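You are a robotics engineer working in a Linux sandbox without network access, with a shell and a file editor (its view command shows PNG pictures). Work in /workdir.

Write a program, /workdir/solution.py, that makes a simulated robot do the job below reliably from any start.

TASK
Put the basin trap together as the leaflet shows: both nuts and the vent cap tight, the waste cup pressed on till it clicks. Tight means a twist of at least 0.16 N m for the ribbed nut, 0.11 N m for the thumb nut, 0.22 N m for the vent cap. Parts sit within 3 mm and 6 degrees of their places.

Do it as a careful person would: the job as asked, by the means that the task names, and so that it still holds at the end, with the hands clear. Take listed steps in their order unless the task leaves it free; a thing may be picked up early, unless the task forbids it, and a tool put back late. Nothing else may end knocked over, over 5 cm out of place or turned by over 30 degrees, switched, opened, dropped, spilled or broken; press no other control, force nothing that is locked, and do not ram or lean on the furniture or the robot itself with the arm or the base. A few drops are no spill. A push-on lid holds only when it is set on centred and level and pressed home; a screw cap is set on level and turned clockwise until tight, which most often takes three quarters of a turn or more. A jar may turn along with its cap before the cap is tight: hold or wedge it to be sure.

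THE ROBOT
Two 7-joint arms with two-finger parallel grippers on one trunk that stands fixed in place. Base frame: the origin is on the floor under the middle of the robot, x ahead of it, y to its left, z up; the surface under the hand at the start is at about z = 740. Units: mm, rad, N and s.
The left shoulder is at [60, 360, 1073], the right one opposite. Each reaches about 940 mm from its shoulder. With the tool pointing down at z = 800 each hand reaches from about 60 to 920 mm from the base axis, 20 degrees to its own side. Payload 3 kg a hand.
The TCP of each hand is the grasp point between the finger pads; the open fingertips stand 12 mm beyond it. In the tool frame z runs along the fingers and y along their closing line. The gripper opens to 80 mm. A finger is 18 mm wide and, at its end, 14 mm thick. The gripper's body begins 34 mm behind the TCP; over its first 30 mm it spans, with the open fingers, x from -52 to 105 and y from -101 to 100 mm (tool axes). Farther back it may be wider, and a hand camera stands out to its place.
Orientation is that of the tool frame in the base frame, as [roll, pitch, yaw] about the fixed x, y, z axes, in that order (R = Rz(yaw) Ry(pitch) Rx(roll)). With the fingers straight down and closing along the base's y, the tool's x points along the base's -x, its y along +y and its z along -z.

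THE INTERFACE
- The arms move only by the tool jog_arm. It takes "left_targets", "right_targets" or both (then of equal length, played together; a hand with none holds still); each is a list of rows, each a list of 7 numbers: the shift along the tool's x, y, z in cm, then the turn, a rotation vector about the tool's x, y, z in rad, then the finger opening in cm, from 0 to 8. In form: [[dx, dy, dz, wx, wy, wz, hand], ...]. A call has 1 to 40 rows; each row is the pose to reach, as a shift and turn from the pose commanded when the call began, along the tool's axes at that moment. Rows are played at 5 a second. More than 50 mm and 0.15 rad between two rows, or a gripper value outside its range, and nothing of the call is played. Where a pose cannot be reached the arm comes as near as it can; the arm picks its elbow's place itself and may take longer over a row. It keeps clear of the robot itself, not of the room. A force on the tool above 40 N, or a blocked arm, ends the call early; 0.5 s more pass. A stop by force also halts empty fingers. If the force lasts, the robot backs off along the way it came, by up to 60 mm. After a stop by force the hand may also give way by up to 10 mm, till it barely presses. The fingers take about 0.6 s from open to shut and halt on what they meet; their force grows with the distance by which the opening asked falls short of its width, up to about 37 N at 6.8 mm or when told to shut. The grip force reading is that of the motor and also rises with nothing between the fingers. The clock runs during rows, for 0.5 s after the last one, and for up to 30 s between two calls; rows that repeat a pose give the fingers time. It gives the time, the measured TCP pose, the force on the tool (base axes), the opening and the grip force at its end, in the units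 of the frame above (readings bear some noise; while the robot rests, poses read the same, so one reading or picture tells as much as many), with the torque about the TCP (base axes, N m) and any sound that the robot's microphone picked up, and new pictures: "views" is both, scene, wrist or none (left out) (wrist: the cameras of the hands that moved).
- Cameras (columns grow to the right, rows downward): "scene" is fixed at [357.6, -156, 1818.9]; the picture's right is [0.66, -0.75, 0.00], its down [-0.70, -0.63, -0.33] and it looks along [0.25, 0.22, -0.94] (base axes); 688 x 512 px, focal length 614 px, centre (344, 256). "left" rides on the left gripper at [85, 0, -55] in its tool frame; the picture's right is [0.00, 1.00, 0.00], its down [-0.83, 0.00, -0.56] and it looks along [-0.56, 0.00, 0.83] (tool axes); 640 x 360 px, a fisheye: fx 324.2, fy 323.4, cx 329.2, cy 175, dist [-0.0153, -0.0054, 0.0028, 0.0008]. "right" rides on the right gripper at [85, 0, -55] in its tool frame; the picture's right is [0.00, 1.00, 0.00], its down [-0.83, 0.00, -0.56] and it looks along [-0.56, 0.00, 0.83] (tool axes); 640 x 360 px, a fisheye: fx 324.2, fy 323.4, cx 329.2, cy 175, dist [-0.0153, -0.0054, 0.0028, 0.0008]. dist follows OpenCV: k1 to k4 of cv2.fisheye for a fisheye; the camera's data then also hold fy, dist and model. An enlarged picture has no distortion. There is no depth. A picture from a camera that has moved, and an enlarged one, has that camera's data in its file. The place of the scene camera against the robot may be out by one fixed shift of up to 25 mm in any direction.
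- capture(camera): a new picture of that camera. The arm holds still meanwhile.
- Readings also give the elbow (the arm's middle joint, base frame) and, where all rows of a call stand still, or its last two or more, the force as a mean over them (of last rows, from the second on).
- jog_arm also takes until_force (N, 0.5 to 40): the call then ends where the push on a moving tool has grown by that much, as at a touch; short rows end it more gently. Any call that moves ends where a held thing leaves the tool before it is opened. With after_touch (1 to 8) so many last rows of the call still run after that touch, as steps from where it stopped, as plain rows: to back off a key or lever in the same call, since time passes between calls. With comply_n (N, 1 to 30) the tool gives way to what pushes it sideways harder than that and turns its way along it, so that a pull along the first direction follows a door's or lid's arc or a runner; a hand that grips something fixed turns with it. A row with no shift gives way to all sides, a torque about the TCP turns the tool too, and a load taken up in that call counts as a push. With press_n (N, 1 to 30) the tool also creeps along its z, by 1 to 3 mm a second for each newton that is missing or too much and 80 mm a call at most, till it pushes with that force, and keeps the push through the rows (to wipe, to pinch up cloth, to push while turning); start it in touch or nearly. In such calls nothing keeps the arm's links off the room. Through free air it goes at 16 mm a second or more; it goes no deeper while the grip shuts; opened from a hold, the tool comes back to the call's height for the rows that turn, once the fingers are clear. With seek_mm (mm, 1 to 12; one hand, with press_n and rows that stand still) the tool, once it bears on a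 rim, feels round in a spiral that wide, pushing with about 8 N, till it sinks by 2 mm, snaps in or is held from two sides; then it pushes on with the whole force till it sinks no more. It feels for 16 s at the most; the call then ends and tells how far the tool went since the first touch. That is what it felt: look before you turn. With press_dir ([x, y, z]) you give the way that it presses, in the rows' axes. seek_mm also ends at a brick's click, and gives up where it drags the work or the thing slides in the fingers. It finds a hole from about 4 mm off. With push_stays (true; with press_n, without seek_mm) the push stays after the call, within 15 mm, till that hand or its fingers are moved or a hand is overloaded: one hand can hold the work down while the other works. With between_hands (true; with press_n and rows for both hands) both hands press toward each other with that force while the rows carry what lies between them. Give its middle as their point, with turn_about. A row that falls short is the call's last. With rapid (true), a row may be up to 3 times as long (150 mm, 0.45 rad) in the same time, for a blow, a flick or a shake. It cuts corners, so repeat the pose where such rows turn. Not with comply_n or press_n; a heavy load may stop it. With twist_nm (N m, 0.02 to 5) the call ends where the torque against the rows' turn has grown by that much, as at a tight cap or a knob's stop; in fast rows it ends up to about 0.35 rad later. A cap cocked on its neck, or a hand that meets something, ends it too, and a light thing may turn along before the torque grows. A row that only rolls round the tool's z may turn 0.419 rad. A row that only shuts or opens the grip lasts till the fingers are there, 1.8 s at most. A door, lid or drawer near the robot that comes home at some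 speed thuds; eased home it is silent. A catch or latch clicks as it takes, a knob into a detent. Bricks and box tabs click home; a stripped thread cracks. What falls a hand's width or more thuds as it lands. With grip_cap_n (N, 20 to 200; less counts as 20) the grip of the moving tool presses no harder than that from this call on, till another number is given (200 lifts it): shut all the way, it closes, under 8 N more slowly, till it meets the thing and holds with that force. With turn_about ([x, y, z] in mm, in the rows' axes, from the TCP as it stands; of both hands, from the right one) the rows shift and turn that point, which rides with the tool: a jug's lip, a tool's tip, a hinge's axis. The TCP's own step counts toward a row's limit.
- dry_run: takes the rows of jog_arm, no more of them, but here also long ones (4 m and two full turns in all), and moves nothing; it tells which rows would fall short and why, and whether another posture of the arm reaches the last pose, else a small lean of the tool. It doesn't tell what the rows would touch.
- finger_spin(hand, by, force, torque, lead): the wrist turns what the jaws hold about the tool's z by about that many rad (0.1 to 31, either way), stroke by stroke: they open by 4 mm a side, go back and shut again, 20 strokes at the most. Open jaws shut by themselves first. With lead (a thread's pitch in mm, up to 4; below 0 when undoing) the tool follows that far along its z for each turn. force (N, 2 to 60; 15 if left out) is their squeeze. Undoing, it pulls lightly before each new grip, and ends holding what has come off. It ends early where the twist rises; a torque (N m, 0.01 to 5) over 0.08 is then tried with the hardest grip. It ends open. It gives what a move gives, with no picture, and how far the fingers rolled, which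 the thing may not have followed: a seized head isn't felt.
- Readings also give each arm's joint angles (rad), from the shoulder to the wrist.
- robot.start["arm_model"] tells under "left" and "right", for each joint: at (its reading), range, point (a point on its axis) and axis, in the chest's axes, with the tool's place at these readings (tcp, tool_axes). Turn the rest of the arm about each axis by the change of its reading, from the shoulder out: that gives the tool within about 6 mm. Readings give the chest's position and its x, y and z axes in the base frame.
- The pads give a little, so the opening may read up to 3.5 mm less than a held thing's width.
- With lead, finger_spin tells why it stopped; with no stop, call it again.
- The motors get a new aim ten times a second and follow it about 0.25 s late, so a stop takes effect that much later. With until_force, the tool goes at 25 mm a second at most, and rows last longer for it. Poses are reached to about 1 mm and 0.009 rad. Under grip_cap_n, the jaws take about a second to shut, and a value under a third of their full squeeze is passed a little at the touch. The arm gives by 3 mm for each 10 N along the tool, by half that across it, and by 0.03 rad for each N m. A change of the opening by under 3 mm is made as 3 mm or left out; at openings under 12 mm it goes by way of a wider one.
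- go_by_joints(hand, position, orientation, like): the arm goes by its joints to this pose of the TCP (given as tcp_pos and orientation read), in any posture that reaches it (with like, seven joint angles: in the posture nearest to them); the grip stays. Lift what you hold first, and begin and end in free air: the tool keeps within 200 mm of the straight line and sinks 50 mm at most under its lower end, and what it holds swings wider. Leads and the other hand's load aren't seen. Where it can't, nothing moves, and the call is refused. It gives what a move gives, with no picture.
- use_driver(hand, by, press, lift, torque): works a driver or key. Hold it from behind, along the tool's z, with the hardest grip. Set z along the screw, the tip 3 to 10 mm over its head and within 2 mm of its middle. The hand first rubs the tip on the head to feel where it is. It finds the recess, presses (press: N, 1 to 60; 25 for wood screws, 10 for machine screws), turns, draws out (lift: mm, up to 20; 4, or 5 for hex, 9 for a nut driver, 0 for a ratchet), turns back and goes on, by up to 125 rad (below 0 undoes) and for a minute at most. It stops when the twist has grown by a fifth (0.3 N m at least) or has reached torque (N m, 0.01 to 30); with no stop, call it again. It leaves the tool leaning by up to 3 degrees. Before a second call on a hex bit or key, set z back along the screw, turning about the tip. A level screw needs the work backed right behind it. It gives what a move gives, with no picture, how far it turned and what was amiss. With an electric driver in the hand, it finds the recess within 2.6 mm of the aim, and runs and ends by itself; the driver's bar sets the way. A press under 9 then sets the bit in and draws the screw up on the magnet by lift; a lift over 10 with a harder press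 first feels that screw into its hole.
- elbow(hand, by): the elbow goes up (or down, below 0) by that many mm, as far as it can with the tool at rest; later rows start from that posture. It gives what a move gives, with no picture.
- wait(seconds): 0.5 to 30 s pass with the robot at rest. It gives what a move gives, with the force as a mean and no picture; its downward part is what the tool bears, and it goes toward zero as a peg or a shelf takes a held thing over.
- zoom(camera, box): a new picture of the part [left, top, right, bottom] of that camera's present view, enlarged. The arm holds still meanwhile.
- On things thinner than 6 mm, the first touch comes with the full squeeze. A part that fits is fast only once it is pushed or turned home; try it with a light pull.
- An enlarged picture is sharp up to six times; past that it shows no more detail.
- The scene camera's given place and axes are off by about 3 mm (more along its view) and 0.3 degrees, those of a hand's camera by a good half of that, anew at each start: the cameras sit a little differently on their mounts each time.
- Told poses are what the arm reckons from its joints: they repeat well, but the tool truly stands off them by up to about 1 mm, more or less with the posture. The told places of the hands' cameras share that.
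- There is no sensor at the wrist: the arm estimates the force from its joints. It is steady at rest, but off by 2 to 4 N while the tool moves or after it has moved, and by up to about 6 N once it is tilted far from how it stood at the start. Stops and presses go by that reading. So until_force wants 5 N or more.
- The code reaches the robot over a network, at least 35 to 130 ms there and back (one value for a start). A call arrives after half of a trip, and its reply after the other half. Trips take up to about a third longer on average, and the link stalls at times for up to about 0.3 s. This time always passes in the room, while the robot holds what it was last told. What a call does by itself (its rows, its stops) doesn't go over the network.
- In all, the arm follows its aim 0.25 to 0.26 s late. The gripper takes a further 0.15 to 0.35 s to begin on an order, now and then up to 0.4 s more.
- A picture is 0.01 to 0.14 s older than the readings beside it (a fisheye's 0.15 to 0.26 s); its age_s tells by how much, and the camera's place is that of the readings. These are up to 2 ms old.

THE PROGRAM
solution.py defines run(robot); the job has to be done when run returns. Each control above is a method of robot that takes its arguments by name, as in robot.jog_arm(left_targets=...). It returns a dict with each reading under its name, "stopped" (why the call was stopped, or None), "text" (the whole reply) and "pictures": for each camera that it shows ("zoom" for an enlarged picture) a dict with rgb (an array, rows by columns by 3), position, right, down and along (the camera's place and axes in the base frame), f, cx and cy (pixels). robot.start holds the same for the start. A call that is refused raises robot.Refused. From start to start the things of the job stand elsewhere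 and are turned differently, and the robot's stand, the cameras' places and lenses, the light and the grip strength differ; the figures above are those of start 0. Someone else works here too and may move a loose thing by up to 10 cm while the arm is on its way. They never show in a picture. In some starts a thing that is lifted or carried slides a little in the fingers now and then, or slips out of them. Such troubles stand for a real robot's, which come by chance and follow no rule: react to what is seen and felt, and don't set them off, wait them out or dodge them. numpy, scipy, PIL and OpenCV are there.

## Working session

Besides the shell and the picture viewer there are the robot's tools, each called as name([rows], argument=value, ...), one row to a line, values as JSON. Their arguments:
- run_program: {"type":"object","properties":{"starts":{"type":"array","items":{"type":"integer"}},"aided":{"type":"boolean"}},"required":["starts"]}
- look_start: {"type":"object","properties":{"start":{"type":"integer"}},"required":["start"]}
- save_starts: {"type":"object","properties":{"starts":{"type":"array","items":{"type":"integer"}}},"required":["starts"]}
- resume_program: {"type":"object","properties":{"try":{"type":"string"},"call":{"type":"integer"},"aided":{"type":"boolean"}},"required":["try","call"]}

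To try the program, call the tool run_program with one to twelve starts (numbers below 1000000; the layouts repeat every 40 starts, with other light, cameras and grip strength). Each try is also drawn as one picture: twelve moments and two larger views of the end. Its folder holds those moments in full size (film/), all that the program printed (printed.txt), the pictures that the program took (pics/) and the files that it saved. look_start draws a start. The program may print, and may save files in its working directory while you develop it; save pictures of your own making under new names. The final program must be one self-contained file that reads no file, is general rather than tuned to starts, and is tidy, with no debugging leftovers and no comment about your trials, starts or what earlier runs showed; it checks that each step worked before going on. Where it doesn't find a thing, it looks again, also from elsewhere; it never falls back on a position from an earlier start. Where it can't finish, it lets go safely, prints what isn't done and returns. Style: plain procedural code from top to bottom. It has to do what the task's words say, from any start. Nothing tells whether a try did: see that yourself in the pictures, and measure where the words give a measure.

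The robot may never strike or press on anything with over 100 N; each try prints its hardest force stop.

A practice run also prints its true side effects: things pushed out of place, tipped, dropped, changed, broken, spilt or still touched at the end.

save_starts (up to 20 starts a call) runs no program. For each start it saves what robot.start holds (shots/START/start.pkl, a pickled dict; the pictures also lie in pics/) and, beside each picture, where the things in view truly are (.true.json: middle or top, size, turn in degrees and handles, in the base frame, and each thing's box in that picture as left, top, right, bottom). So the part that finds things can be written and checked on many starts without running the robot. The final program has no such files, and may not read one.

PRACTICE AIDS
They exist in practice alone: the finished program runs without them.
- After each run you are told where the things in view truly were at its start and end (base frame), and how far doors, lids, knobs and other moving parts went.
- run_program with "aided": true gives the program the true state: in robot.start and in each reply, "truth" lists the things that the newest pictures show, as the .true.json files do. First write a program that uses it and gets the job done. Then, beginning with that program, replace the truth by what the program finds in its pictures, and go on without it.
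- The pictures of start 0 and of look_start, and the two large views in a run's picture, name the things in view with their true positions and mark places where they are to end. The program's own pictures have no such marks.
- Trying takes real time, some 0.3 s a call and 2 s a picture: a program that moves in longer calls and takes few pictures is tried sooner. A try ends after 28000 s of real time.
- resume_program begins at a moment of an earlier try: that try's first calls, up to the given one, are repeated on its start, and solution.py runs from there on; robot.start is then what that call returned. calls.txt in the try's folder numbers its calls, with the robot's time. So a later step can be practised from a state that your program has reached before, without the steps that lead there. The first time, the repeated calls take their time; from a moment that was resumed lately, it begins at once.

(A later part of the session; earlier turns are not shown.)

```bash
cd /workdir; cat src/50_reach.py
```

```text
# ---------------------------------------------------------------- reach and clearance

def chain(hand, joints):
    """For rows of joint angles: the points and the directions of the joints' axes, and the tool's place and axes."""
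    model = ARMS[hand]['model']
    spin, shift = np.tile(np.eye(3), (len(joints), 1, 1)), np.zeros((len(joints), 3))
    points, directions = [], []
    for k in range(7):
        points.append(spin @ model['point'][k] + shift)
        directions.append(spin @ model['axis'][k])
        spin = turn(directions[k] * (joints[:, k] - model['at'][k])[:, None]) @ spin
        shift = points[k] - spin @ model['point'][k]
    return np.stack(points, 1), np.stack(directions, 1), spin @ model['tcp'] + shift, spin @ model['tool_axes'].T


def solve_joints(hand, ats, axes, joints):
    """Joint angles for tool poses, sought from the given ones, and how far each set stays from the joints' ends."""
    low, high = ARMS[hand]['model']['range'].T
    for damping in np.geomspace(100, 3, 30):
        points, directions, at, frames = chain(hand, joints)
        miss = np.c_[ats - at, 300 * Rotation.from_matrix(axes @ frames.transpose(0, 2, 1)).as_rotvec()]
        rates = np.concatenate([np.cross(directions, at[:, None] - points), 300 * directions], 2)
        step = rates @ np.linalg.solve(rates.transpose(0, 2, 1) @ rates + damping ** 2 * np.eye(6), miss[..., None])
        joints = np.clip(joints + np.clip(step[..., 0], -0.4, 0.4), low, high)
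    leeway = np.minimum(joints - low, high - joints).min(1)
    return joints, np.where(np.linalg.norm(miss, axis=1) < 0.5, leeway, -1)


def box_skin(x, y, z, step):
    """Points on the faces of a box."""
    sides = [np.linspace(a, b, int(np.ceil((b - a) / step)) + 1) for a, b in (x, y, z)]
    grid = np.stack(np.meshgrid(*sides), -1).reshape(-1, 3)
    return grid[((grid == grid.min(0)) | (grid == grid.max(0))).any(1)]


# The gripper's body, its camera and the last two links in the tool frame, and the lower half of a ball.
HAND = np.vstack([*[box_skin((-x, x), (-101, 101), (z, z), 11)
                    for x, z in zip(np.linspace(21, 30, 6), np.linspace(-33, -100, 6))],
                  box_skin((-52, -26), (-17, 17), (-90, -49), 12), box_skin((26, 76), (-14, 14), (-95, -60), 14),
                  [88, 0, -57] + box_skin((-13, 13), (-13, 13), (-13, 13), 9) @ turn([0, 0.59, 0]),
                  box_skin((-33, 33), (44, 92), (-157, -106), 16), box_skin((-12, 12), (-101, -44), (-150, -106), 16),
                  *[circle(45 if z > -160 else 49, z, 24) for z in range(-106, -300, -24)]])
BALL = np.vstack([circle(np.sin(a), -np.cos(a), int(3 + 22 * np.sin(a))) for a in np.arange(0.1, 1.6, 0.28)])
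# The forearm as balls: how far back from the wrist, how far toward the robot's middle, and the radius.
FOREARM = np.array([(0, -5, 58), (0, 40, 56), (0, 80, 56), (50, 85, 46), (95, 80, 40), (140, 70, 40), (190, 50, 46),
                    (240, 20, 58), (290, 0, 62), (340, 0, 64), (390, 0, 70)])
# The angle of the elbow at which the arm is longest.
STRAIGHT = 0.48


def tool_points(opening, holds=None):
    """Points all over the hand, its fingers and what they hold, in the tool frame."""
    gap = opening / 2
    finger = np.vstack([box_skin((-9, 9), (gap, gap + 15), (-12, 12), 5),
                        box_skin((-11, 11), (gap + 5, gap + 28), (-34, -22), 8)])
    load = [hull_points(holds['name'], holds['foot'], holds['axis'])] if holds else []
    return np.vstack([HAND, finger, finger * [1, -1, 1], *load])


def arm_points(hand, joints, tool):
    """Points all over the tool and under the forearm, for rows of joint angles."""
    points, directions, at, axes = chain(hand, joints)
    sign = np.sign(ARMS[hand]['shoulder'][1])
    middles = points[:, 4:5] + sign * FOREARM[:, :2] @ (directions[:, 4:6] * [[1], [-1]])
    balls = middles[:, :, None] + FOREARM[:, 2, None, None] * BALL
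    return np.concatenate([at[:, None] + tool @ axes.transpose(0, 2, 1), balls.reshape(len(joints), -1, 3)], 1)


def within_reach(hand, ats, axes):
    """Places of the tool, drawn in where the arm would be fully stretched, and how many mm it is short of that."""
    model = ARMS[hand]['model']
    shoulder, elbow, wrist = model['point'][[0, 3, 5]]
    offset, pointing = model['tool_axes'] @ (model['tcp'] - wrist), axes[..., 2]
    line = ats - offset[2] * pointing - shoulder
    line -= np.hypot(*offset[:2]) * unit(line - pointing * (line * pointing).sum(-1, keepdims=True))
    spare = np.linalg.norm(elbow - shoulder) + np.linalg.norm(wrist - elbow) - np.linalg.norm(line, axis=-1)
    return ats + unit(line * [1, 1, 0]) * 1.1 * np.minimum(spare - 3, 0)[..., None], spare


def elbow_up(hand, ats, axes):
    """The arm's usual posture for tool poses, and how far it stays from the joints' ends."""
    model = ARMS[hand]['model']
    roll = model['axis'][6] @ model['tool_axes'][2]
    seeds = np.tile([0, 0.5, 0, 1.7, 0, 0.94, 0], (len(ats), 1))
    seeds[:, 0] = bearing(hand, ats) * model['axis'][0][2]
    seeds[:, 6] = (bearing(hand, ats) - heading(hand, ats, axes)) * roll
    return solve_joints(hand, within_reach(hand, ats, axes)[0], axes, seeds)


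def cells_of(points):
    """The rows and columns of the grid that lie under these points."""
    cells = np.clip(np.round((points[..., :2] - GRID[0, 0]) / CELL), 0, np.array(GRID.shape[:2]) - 1).astype(np.int32)
    return cells[..., 0], cells[..., 1]


def heights(parts, skip=()):
    """The height of the fixtures and of these parts at each cell."""
    solids = [placed(name, box_corners(*block)) for name in FIXTURES if name not in skip for block in BLOCKS[name]]
    for name, (foot, axis) in parts.items():
        rims = hull_points(name, foot, axis).reshape(-1, 20, 3)
        solids += [] if name in skip else list(np.concatenate([rims, np.roll(rims, 1, 0)], 1))
    field = np.full(GRID.shape[:2], TABLE, np.float32)
    for points in sorted(solids, key=lambda solid: solid[:, 2].max()):
        cv2.fillConvexPoly(field, cv2.convexHull(np.stack(cells_of(points)[::-1], 1)), float(points[:, 2].max()))
    return field


def widened(field, margin):
    size = 2 * round(margin / CELL) + 1
    return cv2.dilate(field, cv2.getStructuringElement(cv2.MORPH_ELLIPSE, (size, size)))


def room(points, field, floor):
    """How many mm, up to 21, each set of points keeps from all that stands out of the floor; -1 if it meets something."""
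    cells, kept = cells_of(points), np.full(len(points), -1.0)
    for margin in (0, 3, 6, 9, 15, 21):
        tops = widened(field, margin)[cells]
        kept[(points[..., 2] >= np.where(tops > floor + 0.5, tops + min(margin, 9), floor)).all(1)] = margin
    return kept


def share_in_view(hand, ats, axes, points, field):
    """For each of these tool poses, the share of the points that the hand's camera sees over what stands about."""
    eyes = ats + axes @ ARMS[hand]['lens']['position']
    rays = points + (eyes[:, None, None] - points) * np.linspace(0.08, 0.8, 16)[:, None, None]
    return (rays[..., 2] > field[cells_of(rays)]).all(1).mean(1)


def other_hand(hand):
    return 'left' if hand == 'right' else 'right'


def resting_pose(hand):
    shoulder = ARMS[hand]['shoulder']
    return shoulder + [290, 70 * np.sign(shoulder[1]), 50], tool_axes(0)


def ease(hand, ats, axes, tool, field, floor, least_spare=4.0):
    """How well the arm stands at each of these tool poses; below 0 it can't, or it comes too near something."""
    (joints, leeway), spare = elbow_up(hand, ats, axes), within_reach(hand, ats, axes)[1]
    kept = room(arm_points(hand, joints, tool), field, floor)
    twist = np.abs(heading(hand, ats, axes) - easy_yaw(hand, ats))
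    merit = 10 + np.sqrt(np.clip(kept, 0, 15)) * 2 + np.sqrt(np.clip(spare, 0, 64)) - 0.4 * twist ** 2
    apart = np.linalg.norm((ats - resting_pose(other_hand(hand))[0])[:, :2], axis=1)
    return np.where((kept >= 3) & (spare > least_spare) & (leeway > 0.03) & (twist < 2.55) & (apart > 200), merit, -1)


Pose = namedtuple('Pose', 'hand at axes ease')


def easiest(poses):
    """The easiest of these poses; None if the arm can take none of them."""
    return max((pose for pose in poses if pose.ease >= 0), key=lambda pose: pose.ease, default=None)


def poses_over(hand, at, tool, field, floor, least_spare, aside=0.0):
    """The choices of holding the tool straight down at a place, or so far from it along the tool's y, all round."""
    frames = np.array([tool_axes(easy_yaw(hand, at) + yaw) for yaw in np.linspace(-2.2, 2.2, 23)])
    ats = at + aside * frames[..., 1]
    return [Pose(hand, *choice) for choice in zip(ats, frames, ease(hand, ats, frames, tool, field, floor, least_spare))]


def go_by_joints(robot, hand, at, axes, joints):
    """Takes a hand to a pose in the posture nearest to these joint angles. Tells whether the robot found a way."""
    position, orientation = (at - ARMS[hand]['bias']).tolist(), Rotation.from_matrix(axes).as_euler('xyz').tolist()
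    try:
        note(robot.go_by_joints(hand=hand, position=position, orientation=orientation, like=joints.tolist()))
    except robot.Refused:
        return False
    return True


def raise_elbow(robot, hand):
    """The elbow drifts sideways as the wrist turns. This brings it back up, where it is clear of the room."""
    joints = ARMS[hand]['joints']
    shoulder, elbow, wrist = chain(hand, joints[None])[0][0, [0, 3, 5]]
    drift = angle_between(unit(np.cross(wrist - shoulder, elbow - shoulder)), unit(np.cross(wrist - shoulder, UP)))
    if drift > 0.3 and joints[3] > STRAIGHT:
        note(robot.elbow(hand=hand, by=200))


def go_home(robot, hand):
    """Takes a hand that is high over the table to its own side by its joints. Tells whether the robot found a way."""
    at, axes = resting_pose(hand)
    joints = elbow_up(hand, at[None], axes[None])[0][0]
    return any(go_by_joints(robot, hand, at + shift, axes, joints) for shift in ([0, 0, 60], [100, 0, 60], [200, 0, 100]))


def regain_posture(robot, hand):
    """An arm that is stretched past straight, or wound up to the end of a joint, doesn't find back by itself."""
    arm, (low, high) = ARMS[hand], ARMS[hand]['model']['range'].T
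    if arm['joints'][3] < STRAIGHT:
        at, seed = arm['at'] + 25 * unit(arm['shoulder'] - arm['at']) + UP * 10, arm['joints'].copy()
        seed[3] = 2 * STRAIGHT
        go_by_joints(robot, hand, at, arm['axes'], solve_joints(hand, at[None], arm['axes'][None], seed[None])[0][0])
    elif np.minimum(arm['joints'] - low, high - arm['joints']).min() < 0.08:
        move(robot, hand, np.r_[arm['at'][:2], max(arm['at'][2], TABLE + 340)], step=15)
        go_home(robot, hand)


def unwind(robot, hand):
    """Rolls the tool back if its strokes have ended with the wrist at an end of its range."""
    arm, model = ARMS[hand], ARMS[hand]['model']
    wound = (arm['joints'][6] - model['range'][6].mean()) * (model['axis'][6] @ model['tool_axes'][2])
    if abs(wound) > 2.75:
        follow(robot, hand, [(arm['at'], arm['axes'] @ turn(-UP * roll)) for roll in np.linspace(0, wound, 23)])
        raise_elbow(robot, hand)


def park(robot, hand):
    """Takes a hand up and to its own side, with the arm in its usual posture."""
    at, axes = resting_pose(hand)
    joints = elbow_up(hand, at[None], axes[None])[0][0]
    if np.linalg.norm(ARMS[hand]['at'] - at) > 70:
        pass_over(robot, hand, at, axes)
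        if np.abs(ARMS[hand]['joints'] - joints).max() > 0.25:
            go_by_joints(robot, hand, at, axes, joints)


def travel(robot, hand, at, axes, opening=None):
    """Takes a hand to a pose, with the other one out of the way."""
    if 'steadies' not in ARMS[other_hand(hand)]:
        park(robot, other_hand(hand))
    pass_over(robot, hand, at, axes, opening)


def pass_over(robot, hand, at, axes, opening=None):
    """Takes a hand to a pose, or as near as it reaches, along a path that rises over whatever stands between.

    A part is carried no higher than need be."""
    arm = ARMS[hand]
    poses = [(arm['at'], arm['axes'])] + poses_between(hand, (arm['at'], arm['axes']), (at, axes), 25)
    ats, frames = (np.array(column) for column in zip(*poses))
    tool = np.vstack([tool_points(width, arm['holds']) for width in {arm['width'], opening or arm['width']}])
    if arm['holds']:
        ats[1:-1, 2] = ats[:, 2].min()
        tool = np.vstack([tool, arm['holds']['as taken']])
    points = arm_points(hand, elbow_up(hand, ats, frames)[0], tool)
    levels = ats[:, 2] + np.maximum(widened(heights(PARTS), 27)[cells_of(points)] + 15 - points[..., 2], 0).max(1)
    index = np.arange(len(levels))
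    levels = (levels - 36 * np.maximum(np.abs(index[:, None] - index) - 1, 0)).max(1)
    ats[:, 2] = np.minimum(np.maximum.accumulate(levels), np.maximum.accumulate(levels[::-1])[::-1])
    path = list(zip(within_reach(hand, ats, frames)[0], frames))
    at = within_reach(hand, at, axes)[0]
    stopped = ats[0, 2] > arm['at'][2] + 2 and move(robot, hand, *path[0])
    arm['opening'] = arm['opening'] if opening is None else opening
    path = [(arm['at'], arm['axes']), *path[1:]]
    rows = [pose for start, end in zip(path, path[1:]) for pose in poses_between(hand, start, end, 45)] + path[-1:]
    stopped = stopped or follow(robot, hand, rows + poses_between(hand, path[-1], (at, axes), 15) + [(at, axes)] * 3)
    if stopped:
        regain_posture(robot, hand)
        raise Trouble(f'the {hand} hand did not get through: {stopped}')
    raise_elbow(robot, hand)
```

```bash
cd /workdir; cat dev/t_725.py; cat dev/x_edge.py; cat dev/log.py; cat dev/util.py 2>/dev/null | head -40; ls runs/073_start732 | head -50
```

```text
import sys; sys.path.insert(0,'dev')
import util,numpy as np,pickle,cv2
L=util.state('071_start725/state_144.pkl'); globals().update(L)
def views_of(run,ks):
    V=[]
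    for k in ks:
        p,at,axes,w=pickle.load(open('runs/%s/view_%03d.pkl'%(run,k),'rb')); p['rgb']=cv2.imdecode(p['rgb'],1)
        V.append(as_view(p,at,axes,w))
    for v in V: hide_fixtures(v)
    return V
if __name__=='__main__':
  for ks in ((9,10,11),range(12,20),(20,21,22),range(23,31),(31,32,33),(34,35,36),range(37,45),(45,46,47),range(48,56)):
    V=views_of('071_start725',ks)
    r = np.hypot(*np.mgrid[-16:17, -16:17]) * CELL; name='ring'
    spot = (r <= RADIUS[name]) & (r >= BORE[name]); halo = (r <= RADIUS[name] + 15) & ~spot
    m=from_above(V, LOOKS[name], TABLE + 18); s=cv2.filter2D(m, -1, spot / spot.sum() - halo / halo.sum())
    near=np.linalg.norm(GRID-[485,153],axis=-1)<35
    out=[]
    for tilt in (0,0.5,1,1.35):
        best=max((outline_fit(V,name,laid(name,np.array([485,153,740.]),leaning(tilt,a)),leaning(tilt,a))[1],round(np.degrees(a))) for a in np.radians(np.arange(0,360,30)))
        out.append('%.2f@%d'%best)
    print(list(ks)[0],'red max %.2f sum %.1f spot %.3f elsewhere %.3f red else %.2f'%(m[near].max(),m[near].sum(),s[near].max(),s[~near].max(),m[~near].max()),[p[:2] for p in likely_places(V,name)],out)
# practice harness: rings are propped steeply against other parts and taken up again
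_rng=np.random.default_rng()
def fetch(robot,name):
    grip=get_at(robot,name,{}); take(robot,name,grip); hand=grip.hand; arm=ARMS[hand]
    move(robot,hand,arm['at']+UP*30,rest=3); check_load(robot,hand)
def prop(robot,name):
    hand=next(h for h in ARMS if ARMS[h]['holds']); arm=ARMS[hand]; H=arm['holds']; opts=[]
    for other in _rng.permutation(['cap','cup','pipe','nut','cap','seat']):
        if other not in PARTS or other in LAST_SEEN: continue
        tilt=_rng.uniform(1.15,1.4); c=PARTS[other][0]; field=heights(PARTS,[other])
        for yaw in _rng.permutation(easy_yaw(hand,c)+np.linspace(-2.4,2.4,25)):
            axes=tool_axes(yaw,-tilt); a=axes@H['axis']; h=unit(a*[1,1,0])
            pts=(SKIN[name].reshape(-1,3)@swing(UP,a).T); z=TABLE+1-pts[:,2].min()
            for d in np.arange(5,70,0.5):
                foot=np.r_[(c+h*d)[:2],z]; q=foot+pts-c
                rr=np.interp(q[:,2],[0,HEIGHT[other],HEIGHT[other]+1],[RADIUS[other],RADIUS[other],0]) if other!='cup' else np.where(q[:,2]<35,20.4,np.where(q[:,2]<40,28.3,np.where(q[:,2]<45,20.4,3)))
                if (np.hypot(q[:,0],q[:,1])>rr+1.5).all(): break
            at=foot-axes@H['foot']
            e=ease(hand,np.array([at,at-30*axes[:,2],at+UP*70]),np.array([axes]*3),tool_points(20),field,TABLE).min()
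            if e>=0 and field[cells_of(foot+pts)].max()<=TABLE: opts=[other,at,axes,foot,tilt]; break
        if opts: break
    if not opts: raise Trouble('no place')
    other,at,axes,foot,tilt=opts
    travel(robot,hand,at+UP*70-10*axes[:,2],axes); move(robot,hand,at-10*axes[:,2]+UP*3,axes,step=8); move(robot,hand,at,axes,step=3,rest=2)
    arm['holds']=None; move(robot,hand,opening=10,rest=5); move(robot,hand,opening=16,rest=5); move(robot,hand,at-25*axes[:,2],axes,step=3); move(robot,hand,arm['at']+UP*90)
    LAST_SEEN[name]=foot; _log('DROPPED',name,'on',other,foot,'tilt %.0f'%np.degrees(tilt))
def run(robot):
    read_start(robot)
    if persist(robot,3,survey) and persist(robot,3,calibrate,'left') and persist(robot,3,calibrate,'right'):
        for name in _rng.permutation(RINGS).tolist():
            if not persist(robot,2,fetch,name): continue
            try: prop(robot,name)
            except Trouble as t: _log('no prop',t); continue
            n=_c[0]; open('state_%d.pkl'%n,'wb').write(_state()); ok=persist(robot,5,fetch,name); t=_T.get(name,(0,{}))
            _log('RESULT',name,ok,'calls',_c[0]-n,t[1].get('centre'),t[1].get('tilt'))
    persist(robot,2,park,'left')


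# ---- development only
import pickle as _pk, time as _tm, sys as _sys, traceback as _tb
np.set_printoptions(suppress=True,linewidth=250,precision=2)
_N={'inlet pipe':'pipe','blue washer':'washer','red ring':'ring','valve seat':'seat','valve float':'float','black gasket':'gasket','strainer':'strainer','drain cover':'cover','ribbed nut':'nut','vent cap':'cap','waste cup':'cup','thumb nut':'thumb'}
_calls=open('calls.pkl','wb'); _said=set(); _T={}; _c=[0,0,0.0]; _f=open('log.txt','w')
def _log(*a): print('[%d t%.0f]'%(_c[0],_c[2]),*a,file=_f); _f.flush()
def _who():
    fr=_sys._getframe(2); n=[]
    while fr and len(n)<2:
        x=fr.f_code.co_name
        if x not in('follow','move','pass_over','close_up','measure','call','<lambda>','fit_part','wrapped','<listcomp>','<genexpr>'): n.append(x)
        fr=fr.f_back
    return '<'.join(n)
class _Spy:
    def __init__(s,r): s.r=r; s.start=r.start; s.Refused=r.Refused
    def __getattr__(s,name):
        fn=getattr(s.r,name)
        def call(**k):
            try: r=fn(**k)
            except s.r.Refused as e: _log(name,'REFUSED',e); raise
            _c[0]+=1; _c[2]=r.get('time_s',_c[2])
            for t in r.get('truth',[]) or []:
                if t['name'] in _N:
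                    n=_N[t['name']]; old=_T.get(n); _T[n]=(_c[0],t)
                    if old and n in MOUNTED and n in THREADS and t['yaw']!=old[1]['yaw']: _log('YAW',n,old[1]['yaw'],'->',t['yaw'])
            if name in('zoom','capture'): return r
            _pk.dump((_c[0],name,_who(),k,{a:b for a,b in r.items() if a not in('pictures','truth','text')}),_calls); _calls.flush()
            h=k.get('hand') or ('left' if 'left_targets' in k else 'right')
            extra=[l[:160] for l in r['text'].split('\n') if not l.startswith(('left_','right_','chest','time_s','stops so far','left joints','right joints','truth'))]
            extra=['TOUCH' if 'changed by as much' in e else e for e in extra if not e.startswith('stops so far') and not('leant' in e and e in _said)]; _said.update(extra)
            opts={a:b for a,b in k.items() if a in('until_force','by','lead','torque','press_n')}
            if extra or opts or name!='jog_arm' or 'travel' not in _who():
                _log(_who(),name if name!='jog_arm' else '',h[0],np.array(r[h+'_tcp_pos']),'w',r[h+'_width'],'F',np.array(r[h+'_ft_force']),opts or '',extra or '')
            return r
        return call
def overlay(pic,name,foot,axis,above=-12,stack=(),text=''):
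    im=pic['rgb'].copy(); Fm=swing(UP,axis)
    if 'hidden' in pic: im[pic['hidden']>0]=im[pic['hidden']>0]//2+np.uint8([60,0,0])
    P,T,W=visible_edges(name,(pic['position']-foot)@Fm,above,stack)
    for (u,v),w in zip(project(pic,foot+P@Fm.T),W):
        if abs(u)<5000 and abs(v)<5000: cv2.circle(im,(int(round(u)),int(round(v))),2,(255,0,255) if w==1 else (0,255,255),-1)
    cv2.putText(im,text,(5,30),0,1,(255,255,0),2)
    return im
_fit=fit_part
def fit_part(picture,name,foot,axis=UP,sideways=6.0,depth=4.0,tilt=0.0,above=-12,stack=()):
    out=_fit(picture,name,foot,axis,sideways,depth,tilt,above,stack); f,a,q,sup=out; _c[1]+=1; who=_who().split('<')[0]
    k=dict(depth=depth,tilt=tilt,above=above,stack=stack)
    cv2.imwrite('fit_%03d_%s.jpg'%(_c[1],name),overlay(picture,name,f,a,above,stack,'%d %s %s %.2f'%(_c[1],name,who,q))[...,::-1],[1,80])
    p={x:y for x,y in picture.items() if x!='edges'}; p['rgb']=cv2.imencode('.jpg',p['rgb'],[1,97,cv2.IMWRITE_JPEG_SAMPLING_FACTOR,cv2.IMWRITE_JPEG_SAMPLING_FACTOR_444])[1]; p['hidden']=cv2.imencode('.png',p['hidden'])[1]
    h=min(ARMS,key=lambda h:np.linalg.norm(ARMS[h]['at']-picture['position'])); R=ARMS[h]['axes']
    tr=_T.get(name); tr=tr[1] if tr and tr[0]==_c[0] else None
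    _pk.dump(dict(pic=p,name=name,foot=foot,axis=axis,sideways=sideways,k=k,out=tuple(out),who=who,tint=ARMS[h].get('table tint'),true=tr),open('fit_%03d_%s.pkl'%(_c[1],name),'wb'))
    col=''
    if name in STEPS and 'table tint' in ARMS[h] and 'inlet' in PARTS: col='col %.2f'%colour_share(picture,ARMS[h]['table tint'],name,out)
    _log('  FIT',_c[1],who,name,f,'d(tool)',np.round((f-foot)@R,1),'tilt',np.round(np.degrees(a@R)[:2],1),'up %.0f'%np.degrees(tilt_of(a)),'share %.2f sup %.0f'%(q,sup),col,' true %s tilt %s'%(tr['centre'],tr['tilt']) if tr else '')
    return out
_as_view=as_view; _v=[0]
def as_view(picture,at,axes,width):
    _v[0]+=1; p=dict(picture,rgb=cv2.imencode('.png',picture['rgb'])[1]); _pk.dump((p,at,axes,width),open('view_%03d.pkl'%_v[0],'wb'))
    cv2.imwrite('view_%03d.jpg'%_v[0],picture['rgb'][...,::-1]); return _as_view(picture,at,axes,width)
def _state(): return _pk.dumps(dict(ARMS=ARMS,FIXTURES=FIXTURES,PARTS=PARTS,LAST_SEEN=LAST_SEEN,MOUNTED=MOUNTED,BARE=np.packbits(BARE)))
def _wrap(name,after=None):
    fn=globals()[name]
    def wrapped(*a,**k):
        tag=' '.join(x for x in a if isinstance(x,str))
        if name not in('clear_away','find_parts','make_handy'): _log('==',name,tag)
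        if name in('mount','screw_thumb_nut','bring'): open('state_%d.pkl'%_c[0],'wb').write(_state())
        try: r=fn(*a,**k)
        except Trouble as t: _log('!! TROUBLE in',name,t); raise
        if after: _log('  ->',after(r,*a))
        return r
    globals()[name]=wrapped
_wrap('mount'); _wrap('make_handy'); _wrap('bring',lambda r,*a:r); _wrap('search',lambda r,robot,n:PARTS[n]); _wrap('in_place',lambda r,*a:bool(r)); _wrap('clear_away'); _wrap('screw_thumb_nut')
_wrap('calibrate',lambda r,robot,h:ARMS[h]['lens_shift'])
_wrap('survey',lambda r,*a:{n:(p[0][:2].round().tolist(),round(float(p[1]),2)) for n,p in FIXTURES.items()})
_wrap('find_parts',lambda r,*a:' '.join('%s%s%.2f%s'%(n,v[0].round().astype(int).tolist(),v[2],'' if v[1][2]>.99 else ' axis %s'%v[1]) for n,v in r.items()))
_run=run
def run(robot):
    t=_tm.time()
    try: _run(_Spy(robot))
    except Exception: _log(_tb.format_exc()); raise
    _log('END mounted',len(MOUNTED),'real %.0f s cpu %.0f s'%(_tm.time()-t,_tm.process_time()))
import json, numpy as np, glob, os
from PIL import Image
def load(path):
    path=path.replace('.png','').replace('.json','')
    d=json.load(open(path+'.json'))
    d={k:(np.array(v) if isinstance(v,list) else v) for k,v in d.items()}
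    d['rgb']=np.array(Image.open(path+'.png').convert('RGB'))
    return d
def montage(ims,out,cols,size=None):
    import cv2
    if size: ims=[cv2.resize(i,(size,int(i.shape[0]*size/i.shape[1])),interpolation=cv2.INTER_AREA) for i in ims]
    h=max(i.shape[0] for i in ims); w=max(i.shape[1] for i in ims)
    S=np.zeros((h*((len(ims)+cols-1)//cols),w*min(cols,len(ims)),3),np.uint8)
    for k,i in enumerate(ims): S[(k//cols)*h:(k//cols)*h+i.shape[0],(k%cols)*w:(k%cols)*w+i.shape[1]]=i if i.ndim==3 else i[...,None]
    Image.fromarray(S).save(out)
def lib(upto='99'):
    ns={}
    for f in sorted(glob.glob('/workdir/src/*.py')):
        if os.path.basename(f)[:2]<=upto: exec(compile(open(f).read(),f,'exec'),ns)
    return ns
def sdata(i):
    import pickle, cv2
    d=pickle.load(open('/workdir/data/survey_%d.pkl'%i,'rb'))
    for p in d['pics']: p['rgb']=cv2.imdecode(p['rgb'],1)
    return d
NAMES={'inlet pipe':'pipe','blue washer':'washer','red ring':'ring','valve seat':'seat','valve float':'float','black gasket':'gasket','strainer':'strainer','drain cover':'cover','ribbed nut':'nut','vent cap':'cap','waste cup':'cup','thumb nut':'thumb','ribbed board':'board','leaflet':'leaflet'}
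def state(path):
    """the library with a saved state loaded"""
    import pickle, types
    L=lib(); s=pickle.load(open(glob.glob('/workdir/runs/'+path)[0],'rb'))
    for h in L['ARMS']: L['ARMS'][h].update(s['ARMS'][h])
    for k in ('FIXTURES','PARTS','LAST_SEEN'): L[k].update(s[k])
    L['MOUNTED'].extend(s['MOUNTED']); B=L['BARE']; B[:]=np.unpackbits(s['BARE'])[:B.size].reshape(B.shape)>0
    np.set_printoptions(suppress=True,precision=2,linewidth=200)
    return L
calls.pkl
calls.txt
film
film.png
fit_001_inlet.jpg
fit_001_inlet.pkl
fit_002_inlet.jpg
fit_002_inlet.pkl
fit_003_inlet.jpg
fit_003_inlet.pkl
fit_004_vent.jpg
fit_004_vent.pkl
fit_005_vent.jpg
fit_005_vent.pkl
fit_006_vent.jpg
fit_006_vent.pkl
fit_007_ring.jpg
fit_007_ring.pkl
fit_008_ring.jpg
fit_008_ring.pkl
fit_009_gasket.jpg
fit_009_gasket.pkl
fit_010_gasket.jpg
fit_010_gasket.pkl
fit_011_gasket.jpg
fit_011_gasket.pkl
fit_012_gasket.jpg
fit_012_gasket.pkl
fit_013_gasket.jpg
fit_013_gasket.pkl
fit_014_gasket.jpg
fit_014_gasket.pkl
fit_015_gasket.jpg
fit_015_gasket.pkl
fit_016_gasket.jpg
fit_016_gasket.pkl
fit_017_gasket.jpg
fit_017_gasket.pkl
fit_018_gasket.jpg
fit_018_gasket.pkl
fit_019_gasket.jpg
fit_019_gasket.pkl
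fit_020_gasket.jpg
fit_020_gasket.pkl
fit_021_gasket.jpg
fit_021_gasket.pkl
fit_022_gasket.jpg
fit_022_gasket.pkl
fit_023_gasket.jpg
fit_023_gasket.pkl
```

```bash
cd /workdir; cat src/10_shapes.py | head -120
```

```text
"""Puts the basin trap together as the leaflet shows. Units: mm, rad, N."""
from collections import namedtuple

import cv2
import numpy as np
from scipy.optimize import least_squares, linear_sum_assignment
from scipy.spatial.transform import Rotation

UP = np.array([0.0, 0.0, 1.0])
TABLE = 740.0
CHANCE = np.random.default_rng(0)


# ---------------------------------------------------------------- the parts

def ring_profile(inner, outer, height, inner_bevel, outer_bevel):
    a, b = inner_bevel, outer_bevel
    return [(inner + a, 0), (outer - b, 0), (outer, b), (outer, height - b), (outer - b, height),
            (inner + a, height), (inner, height - a), (inner, a)]


# Every part is round. Its half section is a list of (radius, height over its foot).
# The two necks of the trap body count their heights from their rims.
PROFILE = {
    'pipe': [(13.35, 0), (15, 0), (15.95, 1), (15.95, 56.1), (16, 56.1), (16, 62), (15.95, 62), (15.95, 84),
             (15, 85), (13.35, 85)],
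    'washer': ring_profile(16.5, 20.65, 8, 1.0, 0.8),
    'nut': [(22.7, 0), (25.9, 0), (25.9, 23.8), (24.7, 25), (16.75, 25), (16.75, 22.5), (21.4, 22.5), (21.4, 1.3)],
    'ring': ring_profile(18.55, 23.4, 5, 1.3, 1.3),
    'seat': [(0, 0), (10.8, 0), (12, 1.2), (12, 14.3), (15.95, 14.3), (15.95, 22), (14.95, 23), (9.65, 23), (8.45, 21.8),
             (8.45, 3), (0, 3)],
    'float': [(0, 0), (7.1, 0), (8, 0.9), (8, 15), (7.1, 15.9), (6, 15.9), (6, 31.8), (5.15, 32.7), (0, 32.7)],
    'cap': [(19.65, 0), (22.75, 0), (22.75, 39.5), (21.5, 40.8), (0, 40.8), (0, 38), (18.4, 38), (18.4, 1.25)],
    'cup': [(16.5, 0), (20.4, 0), (20.4, 35.8), (28.3, 35.8), (28.3, 39.2), (20.4, 39.2), (20.4, 43.3), (19.4, 44.3),
            (17.35, 44.3), (17.35, 26), (4.5, 26), (4.5, 42.7), (3, 42.7), (3, 66.5), (2, 67.5), (0, 67.5), (0, 22),
            (16.5, 22)],
    'gasket': ring_profile(20.9, 28.3, 6, 1.0, 0.4),
    'strainer': [(3.6, 0), (28.3, 0), (28.3, 2), (27.3, 3), (8, 3), (8, 11), (3.6, 11)],
    'thumb': [(4.35, 0), (11.85, 0), (12.35, 0.6), (12.35, 11), (11.35, 12), (3.7, 12), (3.35, 11.65), (3.35, 1)],
    'cover': [(15, 0), (16.4, 0), (17.15, 0.8), (17.15, 11.6), (26.9, 11.6), (26.9, 16.25), (18, 18.8), (9, 20.4), (0, 21),
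              (0, 11.6), (13.5, 11.6), (13.5, 1.5)],
    'inlet': [(16.4, -40), (20.85, -40), (20.85, -1), (19.85, 0), (17.9, 0), (16.4, -1.5)],
    'vent': [(12.5, -45), (20.85, -45), (20.85, -22), (23.35, -22), (23.35, -18), (17.95, -18), (17.95, -1.2),
             (16.75, 0), (13.7, 0), (12.5, -1.2)],
}
RADIUS = {name: max(r for r, z in section) for name, section in PROFILE.items()}
BORE = {name: min(r for r, z in section) for name, section in PROFILE.items()}
HEIGHT = {name: max(z for r, z in section) for name, section in PROFILE.items()}
RINGS = ('washer', 'ring', 'gasket')
TITLE = {'pipe': 'inlet pipe', 'washer': 'blue washer', 'nut': 'ribbed nut', 'ring': 'red ring', 'seat': 'valve seat',
         'float': 'valve float', 'cap': 'vent cap', 'cup': 'waste cup', 'gasket': 'black gasket', 'strainer': 'strainer',
         'thumb': 'thumb nut', 'cover': 'drain cover', 'inlet': 'inlet neck', 'vent': 'vent neck'}

# The leaflet's steps in their order. Each gives the part's neck and what it is aimed at, then three heights of its
# foot over the neck's rim: where it is clear of everything, where the hand brings it, and where it ends.
Step = namedtuple('Step', 'neck guide clear set_on home')
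STEPS = {
    'pipe': Step('inlet', 'inlet', 0, -30.5, -30.5),
    'washer': Step('inlet', 'pipe', 54.5, 52.5, 0),
    'nut': Step('inlet', 'pipe', 54.5, -4.5, -13.5),
    'ring': Step('vent', 'vent', 0, -1.2, -18),
    'seat': Step('vent', 'vent', 0, -14.3, -14.3),
    'float': Step('vent', 'seat', 8.7, -11.5, -11),
    'cap': Step('vent', 'seat', 22.5, -2.4, -12),
    'cup': Step('inlet', 'pipe', 54.5, 36.4, 35.1),
    'gasket': Step('inlet', 'cup', 102.6, 78, 74.3),
    'strainer': Step('inlet', 'cup', 102.6, 80.4, 80.4),
    'thumb': Step('inlet', 'cup', 102.6, 96.7, 91.8),
    'cover': Step('inlet', 'thumb', 104, 92, 92),
}
# The height of the fingertips over a part's foot and the opening that the jaws then read. Rings are held by their wall.
GRIP = {'pipe': (62, 31.2), 'washer': (1.6, 5), 'nut': (17, 50.7), 'ring': (1.4, 5.5), 'seat': (15.5, 31.2),
        'float': (22, 10.6), 'cap': (22, 45.5), 'cup': (28, 55.6), 'gasket': (1.4, 7.8), 'strainer': (4, 14.8),
        'thumb': (2.2, 23.6), 'cover': (5, 52.4)}
# A part that has fallen over is gripped where it is widest, so far over its foot.
WAIST = {'pipe': 60, 'nut': 15, 'seat': 18, 'float': 14, 'cap': 22, 'cup': 37.5, 'strainer': 3, 'thumb': 9, 'cover': 13.5}
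# The twist to which the threads are turned (N m), well over what counts as tight, and their pitch.
THREADS = {'nut': (0.3, 3), 'cap': (0.36, 3), 'thumb': (0.2, 1)}
# A ring is tipped by so much as it goes on, so that its far side hooks over first.
HOOK = {'washer': 0.11, 'ring': 0.11, 'gasket': 0.0}
# The jaws open so far to let go of a ring.
RELEASE = {'washer': 18, 'ring': 17, 'gasket': 13}
FINGERTIP = 12.3
PALM = 34.0


def steps_before(name):
    return list(STEPS)[:list(STEPS).index(name)]


# ---------------------------------------------------------------- geometry

def unit(v):
    return v / np.maximum(np.linalg.norm(v, axis=-1, keepdims=True), 1e-9)


def turn(vector):
    return Rotation.from_rotvec(vector).as_matrix()


def angle_between(a, b):
    return float(np.arccos(np.clip(a @ b, -1, 1)))


def swing(a, b):
    """The shortest turn that takes the direction a to b."""
    normal = np.cross(a, b)
    if np.linalg.norm(normal) < 1e-6:
        normal = np.cross(a, [0.6, 0.8, 0.0])
    return turn(unit(normal) * angle_between(a, b))


def circle(radius, height, count):
    a = (np.arange(count) + 0.5) * 2 * np.pi / count
    return np.c_[radius * np.cos(a), radius * np.sin(a), np.full(count, float(height))]


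def hull_points(name, foot, axis, above=-99):
    """Points on the rims of a part that stands with its foot and axis as given."""
    local = np.vstack([circle(r, max(z, above), 20) for r, z in PROFILE[name]])
```

```bash
cd /workdir; for s in 732 736 738 739; do echo "=== $s"; ls runs/073_start$s/state_* | tr '\n' ' '; echo; ls runs/073_start$s/view_*.pkl | wc -l; grep -n -E "DROPPED|RESULT|TROUBLE|== search" runs/073_start$s/log.txt | cut -c1-170 | head -30; done; cat src/20_fit.py | sed -n 1,151p
```

```text
=== 732
runs/073_start732/state_74.pkl 
63
45:[74 t179] DROPPED gasket on seat [439.53 -85.86 766.94] tilt 67
46:[74 t179] == search gasket
60:[105 t262] !! TROUBLE in search the black gasket is not to be seen
61:[105 t262] == search gasket
75:[133 t342] !! TROUBLE in search the black gasket is not to be seen
76:[133 t342] == search gasket
91:[162 t422] !! TROUBLE in search the black gasket is not to be seen
92:[162 t422] == search gasket
115:[192 t515] !! TROUBLE in search the black gasket is not to be seen
116:[192 t515] == search gasket
119:[216 t580] !! TROUBLE in search the black gasket is not to be seen
120:[216 t580] RESULT gasket False calls 142 [455.0, -76.0, 743.0] 0
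=== 736
runs/073_start736/state_75.pkl 
63
45:[75 t179] DROPPED ring on seat [393.34 -12.63 761.67] tilt 66
46:[75 t179] == search ring
50:[102 t246] !! TROUBLE in search the red ring is not to be seen
51:[102 t246] == search ring
55:[130 t320] !! TROUBLE in search the red ring is not to be seen
56:[130 t320] == search ring
59:[156 t392] !! TROUBLE in search the red ring is not to be seen
60:[156 t392] == search ring
64:[183 t467] !! TROUBLE in search the red ring is not to be seen
65:[183 t467] == search ring
69:[210 t540] !! TROUBLE in search the red ring is not to be seen
70:[210 t540] RESULT ring False calls 135 [398.0, -5.0, 756.0] 40
=== 738
runs/073_start738/state_92.pkl 
63
61:[92 t233] DROPPED gasket on cap [ 680.01 -205.65  767.2 ] tilt 70
62:[92 t233] == search gasket
66:[120 t304] !! TROUBLE in search the black gasket is not to be seen
67:[120 t304] == search gasket
70:[144 t372] !! TROUBLE in search the black gasket is not to be seen
71:[144 t372] == search gasket
75:[169 t439] !! TROUBLE in search the black gasket is not to be seen
76:[169 t439] == search gasket
80:[194 t508] !! TROUBLE in search the black gasket is not to be seen
81:[194 t508] == search gasket
84:[218 t574] !! TROUBLE in search the black gasket is not to be seen
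85:[218 t574] RESULT gasket False calls 126 [679.0, -206.0, 766.0] 67
=== 739
runs/073_start739/state_232.pkl runs/073_start739/state_59.pkl runs/073_start739/state_74.pkl 
58
31:[59 t154] DROPPED gasket on cap [ 553.05 -278.54  767.17] tilt 69
32:[59 t154] == search gasket
70:[91 t260] == search gasket
93:[124 t345] !! TROUBLE in search the black gasket is not to be seen
94:[124 t345] == search gasket
107:[151 t421] !! TROUBLE in search the black gasket is not to be seen
108:[151 t421] == search gasket
134:[184 t519] !! TROUBLE in search the black gasket is not to be seen
135:[184 t519] == search gasket
159:[215 t609] !! TROUBLE in search the black gasket is not to be seen
160:[215 t609] RESULT gasket False calls 156 [573.0, -110.0, 767.0] 77
175:[232 t656] DROPPED ring on cup [517.92 250.02 761.95] tilt 66
176:[232 t656] == search ring
198:[252 t700] RESULT ring True calls 20 [517.0, 246.0, 818.0] 67
# ---------------------------------------------------------------- measuring a part by its edges

# A measured pose, the share of the part's outline that lies on edges of the picture, and how much more of all its
# edges is borne out than not.
Fit = namedtuple('Fit', 'foot axis share support')


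def in_sight(points, eye, stack):
    """Which points are seen from eye past a stack of parts, each given by its name and the height of its foot."""
    section = np.zeros((3200, 320), np.uint8)
    for name, height in stack:
        cv2.fillPoly(section, [np.round((np.array(PROFILE[name]) + [0, height + 160]) * 10).astype(np.int32)], 1)
    section = cv2.erode(section, np.ones((3, 3), np.uint8))
    rays = points[:, None] + unit(eye - points)[:, None] * np.geomspace(0.3, 90, 160)[:, None]
    rows = np.clip((rays[..., 2] + 160.05) * 10, 0, 3199).astype(int)
    columns = np.clip((np.hypot(rays[..., 0], rays[..., 1]) + 0.05) * 10, 0, 319).astype(int)
    return ~section[rows, columns].any(1)


def visible_edges(name, eye, above, stack):
    """Points, tangents and weights of the edges seen from eye, in the part's frame. Outlines weigh 1, creases less."""
    section = np.array(PROFILE[name], float)
    points, tangents, weights = [], [], []
    for i, (r, z) in enumerate(section):
        r_next, z_next = section[(i + 1) % len(section)]
        sides = unit(np.array([section[i] - section[i - 1], [r_next - r, z_next - z]]))
        if r > 1 and sides[0] @ sides[1] < 0.95:
            radial = circle(1, 0, int(24 + 2.5 * r))
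            rim = radial * r + UP * z
            facing = [((radial * dz - UP * dr) * (eye - rim)).sum(1) > 0 for dr, dz in sides]
            convex = sides[0, 0] * sides[1, 1] > sides[0, 1] * sides[1, 0]
            keep = facing[0] | facing[1] if convex else facing[0] & facing[1]
            points.append(rim[keep])
            tangents.append(np.cross(UP, radial)[keep])
            weights.append(np.where(facing[0] ^ facing[1], 1.0, 0.4 if convex else 0.15)[keep])
        if r > 1 and r_next == r and z_next - z > 4 and np.hypot(*eye[:2]) > r + 1:
            heights = np.arange(z + 1, z_next - 0.5, 1.5)
            for sign in (-1, 1):
                a = np.arctan2(eye[1], eye[0]) + sign * np.arccos(r / np.hypot(*eye[:2]))
                points.append([r * np.cos(a), r * np.sin(a), 0] + np.outer(heights, UP))
                tangents.append(np.tile(UP, (len(heights), 1)))
                weights.append(np.full(len(heights), 0.15 if name in ('nut', 'cap', 'thumb', 'inlet', 'vent') else 1.0))
    points, tangents, weights = np.vstack(points), np.vstack(tangents), np.concatenate(weights)
    keep = in_sight(points, eye, [(name, 0), *stack]) & (points[:, 2] >= above)
    return points[keep], tangents[keep], weights[keep]


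def edge_maps(rgb):
    """The smoothed picture; for twelve directions, how clearly each pixel lies on an edge across it (0 to 1); the grain."""
    smooth = cv2.GaussianBlur(np.sqrt(rgb.astype(np.float32)) * 16, (0, 0), 1.1)
    gx, gy = cv2.Sobel(smooth, -1, 1, 0) / 8, cv2.Sobel(smooth, -1, 0, 1) / 8
    xx, xy, yy = (cv2.GaussianBlur(m.sum(2), (0, 0), 0.8) for m in (gx * gx, gx * gy, gy * gy))
    grain = float(np.median(np.sqrt(xx + yy)))
    across = [np.sqrt(np.abs(xx * c * c + 2 * xy * c * s + yy * s * s))
              for c, s in ((float(np.cos(a)), float(np.sin(a))) for a in np.arange(12) * np.pi / 12)]
    clear = [np.maximum(across[k] - across[(k + 6) % 12] - 0.6 * grain, 0) for k in range(12)]
    return smooth, [m / (m + 1.0 + grain) for m in clear], grain


def spread_maps(maps, width):
    """The edge maps with their edges widened by so many pixels, and how many times smaller they are made."""
    shrink = max(1, int(width / 1.5))
    size = 2 * int(width * 0.6) + 1
    wide = [cv2.dilate(m, np.ones((size, size), np.uint8))[::shrink, ::shrink] for m in maps]
    return np.array([np.pad(cv2.GaussianBlur(m, (0, 0), 0.6 * width / shrink), 1) for m in wide]), shrink


def fit_part(picture, name, foot, axis=UP, sideways=6.0, depth=4.0, tilt=0.0, above=-12, stack=()):
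    """Lays a part's edges over those of an enlarged picture, searching so far round the given pose."""
    if 'edges' not in picture:
        picture['edges'] = edge_maps(picture['rgb'])
    smooth, maps, grain = picture['edges']
    hidden = np.pad(picture['hidden'][3:-3, 3:-3], 3, constant_values=1)
    limit = np.array(hidden.shape[::-1]) - 1
    frame = swing(UP, axis)
    top = foot + axis * HEIGHT[name]
    sight = swing(UP, unit(top - picture['position']))
    px_per_mm = picture['f'] / ((top - picture['position']) @ picture['along'])
    span = np.array([sideways, sideways, depth, tilt, tilt])
    lever = max(RADIUS[name], 0.5 * (HEIGHT[name] - max(above, 0)))
    per_mm = np.array([1, 1, np.linalg.norm(top - picture['position']) / lever, 1.5 / lever, 1.5 / lever])

    def poses(x):
        return top + x[:, :3] @ sight.T, frame @ turn(np.c_[x[:, 3:], np.zeros(len(x))])

    def pixels(x, points):
        tops, frames = poses(x)
        return project(picture, tops[:, None] + (points - UP * HEIGHT[name]) @ frames.transpose(0, 2, 1))

    def edges(x):
        tops, frames = poses(x[None])
        eye = (picture['position'] - tops[0]) @ frames[0] + UP * HEIGHT[name]
        points, tangents, weights = visible_edges(name, eye, above, stack)
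        at = pixels(x[None], points)[0]
        normals = unit(pixels(x[None], points + 0.1 * tangents)[0] - at)[:, ::-1] * [1, -1]
        u, v = np.clip(at.round(), 0, limit).astype(int).T
        keep = hidden[v, u] == 0
        return points[keep], normals[keep], weights[keep]

    def scores(x, seen, spread):
        (points, normals, weights), (wide, shrink) = seen, spread
        bins = np.round(np.arctan2(normals[:, 1], normals[:, 0]) * 12 / np.pi).astype(int) % 12
        at = np.clip(pixels(x, points) / shrink + 1.5, 0, np.array(wide.shape[:0:-1]) - 1).astype(int)
        return wide[bins, at[..., 1], at[..., 0]] @ weights / max(weights.sum(), 1)

    def snap(x, seen, reach):
        points, normals, weights = seen
        at = pixels(x[None], points)[0]
        steps = np.arange(-reach - 1.5, reach + 1.6, 0.5)
        line = (at[:, None] + normals[:, None] * steps[:, None]).astype(np.float32)
        along = normals[:, None, ::-1].astype(np.float32) * np.float32([1, -1])
        colours = sum(cv2.remap(smooth, line + k * along, None, cv2.INTER_LINEAR) for k in (-4, -2, 0, 2, 4)) / 5
        slope = np.linalg.norm(colours[:, 4:] - colours[:, :-4], axis=2) / 2
        before, here, after = slope[:, :-2], slope[:, 1:-1], slope[:, 2:]
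        peaks = np.where((here >= before) & (here > after), here, 0)
        pick = np.arange(len(at)), (peaks * np.exp(-(steps[3:-3] / reach) ** 2)).argmax(1)
        shift = steps[3:-3][pick[1]] + 0.25 * (after - before)[pick] / np.maximum((2 * here - before - after)[pick], 1e-6)
        clear = np.clip(peaks[pick] / (0.5 + grain) - 0.7, 0, 1)
        return at + normals * np.where(clear > 0, shift, 0)[:, None], clear

    random = np.random.default_rng(0)
    cloud = random.uniform(-1, 1, (2500, 5)) * span * random.choice([0.3, 1, 1], (2500, 5))
    best = np.zeros(5)
    for blur in (1.6, 0.8, 0.4, 0.2, 0.1):
        if blur > 0.4 and (span / per_mm).max() < 3 * blur:
            continue
        spread = spread_maps(maps, max(blur * px_per_mm, 1.0))
        for _ in range(3):
            seen = edges(best)
            if len(seen[0]) < 15:
                return Fit(foot, axis, 0.0, -99.0)
            leaders = cloud[np.argsort(-scores(cloud, seen, spread))[:30]]
            best = leaders[0]
            noise = random.normal(0, 1, (600, 5)) * np.minimum(blur * per_mm, span / 2)
            noise *= random.choice([0.3, 0.7, 1.5], (600, 1))
            cloud = np.clip(np.vstack([leaders, np.tile(leaders, (20, 1)) + noise]), -1.2 * span, 1.2 * span)
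    seen = points, normals, weights = edges(best)
    if len(points) < 15:
        return Fit(foot, axis, 0.0, -99.0)
    for reach in (2.5, 2.0, 1.5):
        found, clear = snap(best, seen, reach)

        def misses(y):
            return np.r_[((pixels((y * span)[None], points)[0] - found) * normals).sum(1) * np.sqrt(weights) * clear, y]

        best = least_squares(misses, best / np.maximum(span, 1e-9), loss='soft_l1', f_scale=0.5).x * span
    tops, frames = poses(best[None])
    axis, clear = frames[0][:, 2], snap(best, seen, 2.0)[1]
    return Fit(tops[0] - axis * HEIGHT[name], axis, np.average(clear, weights=weights ** 3), weights @ (clear - 0.6))
```

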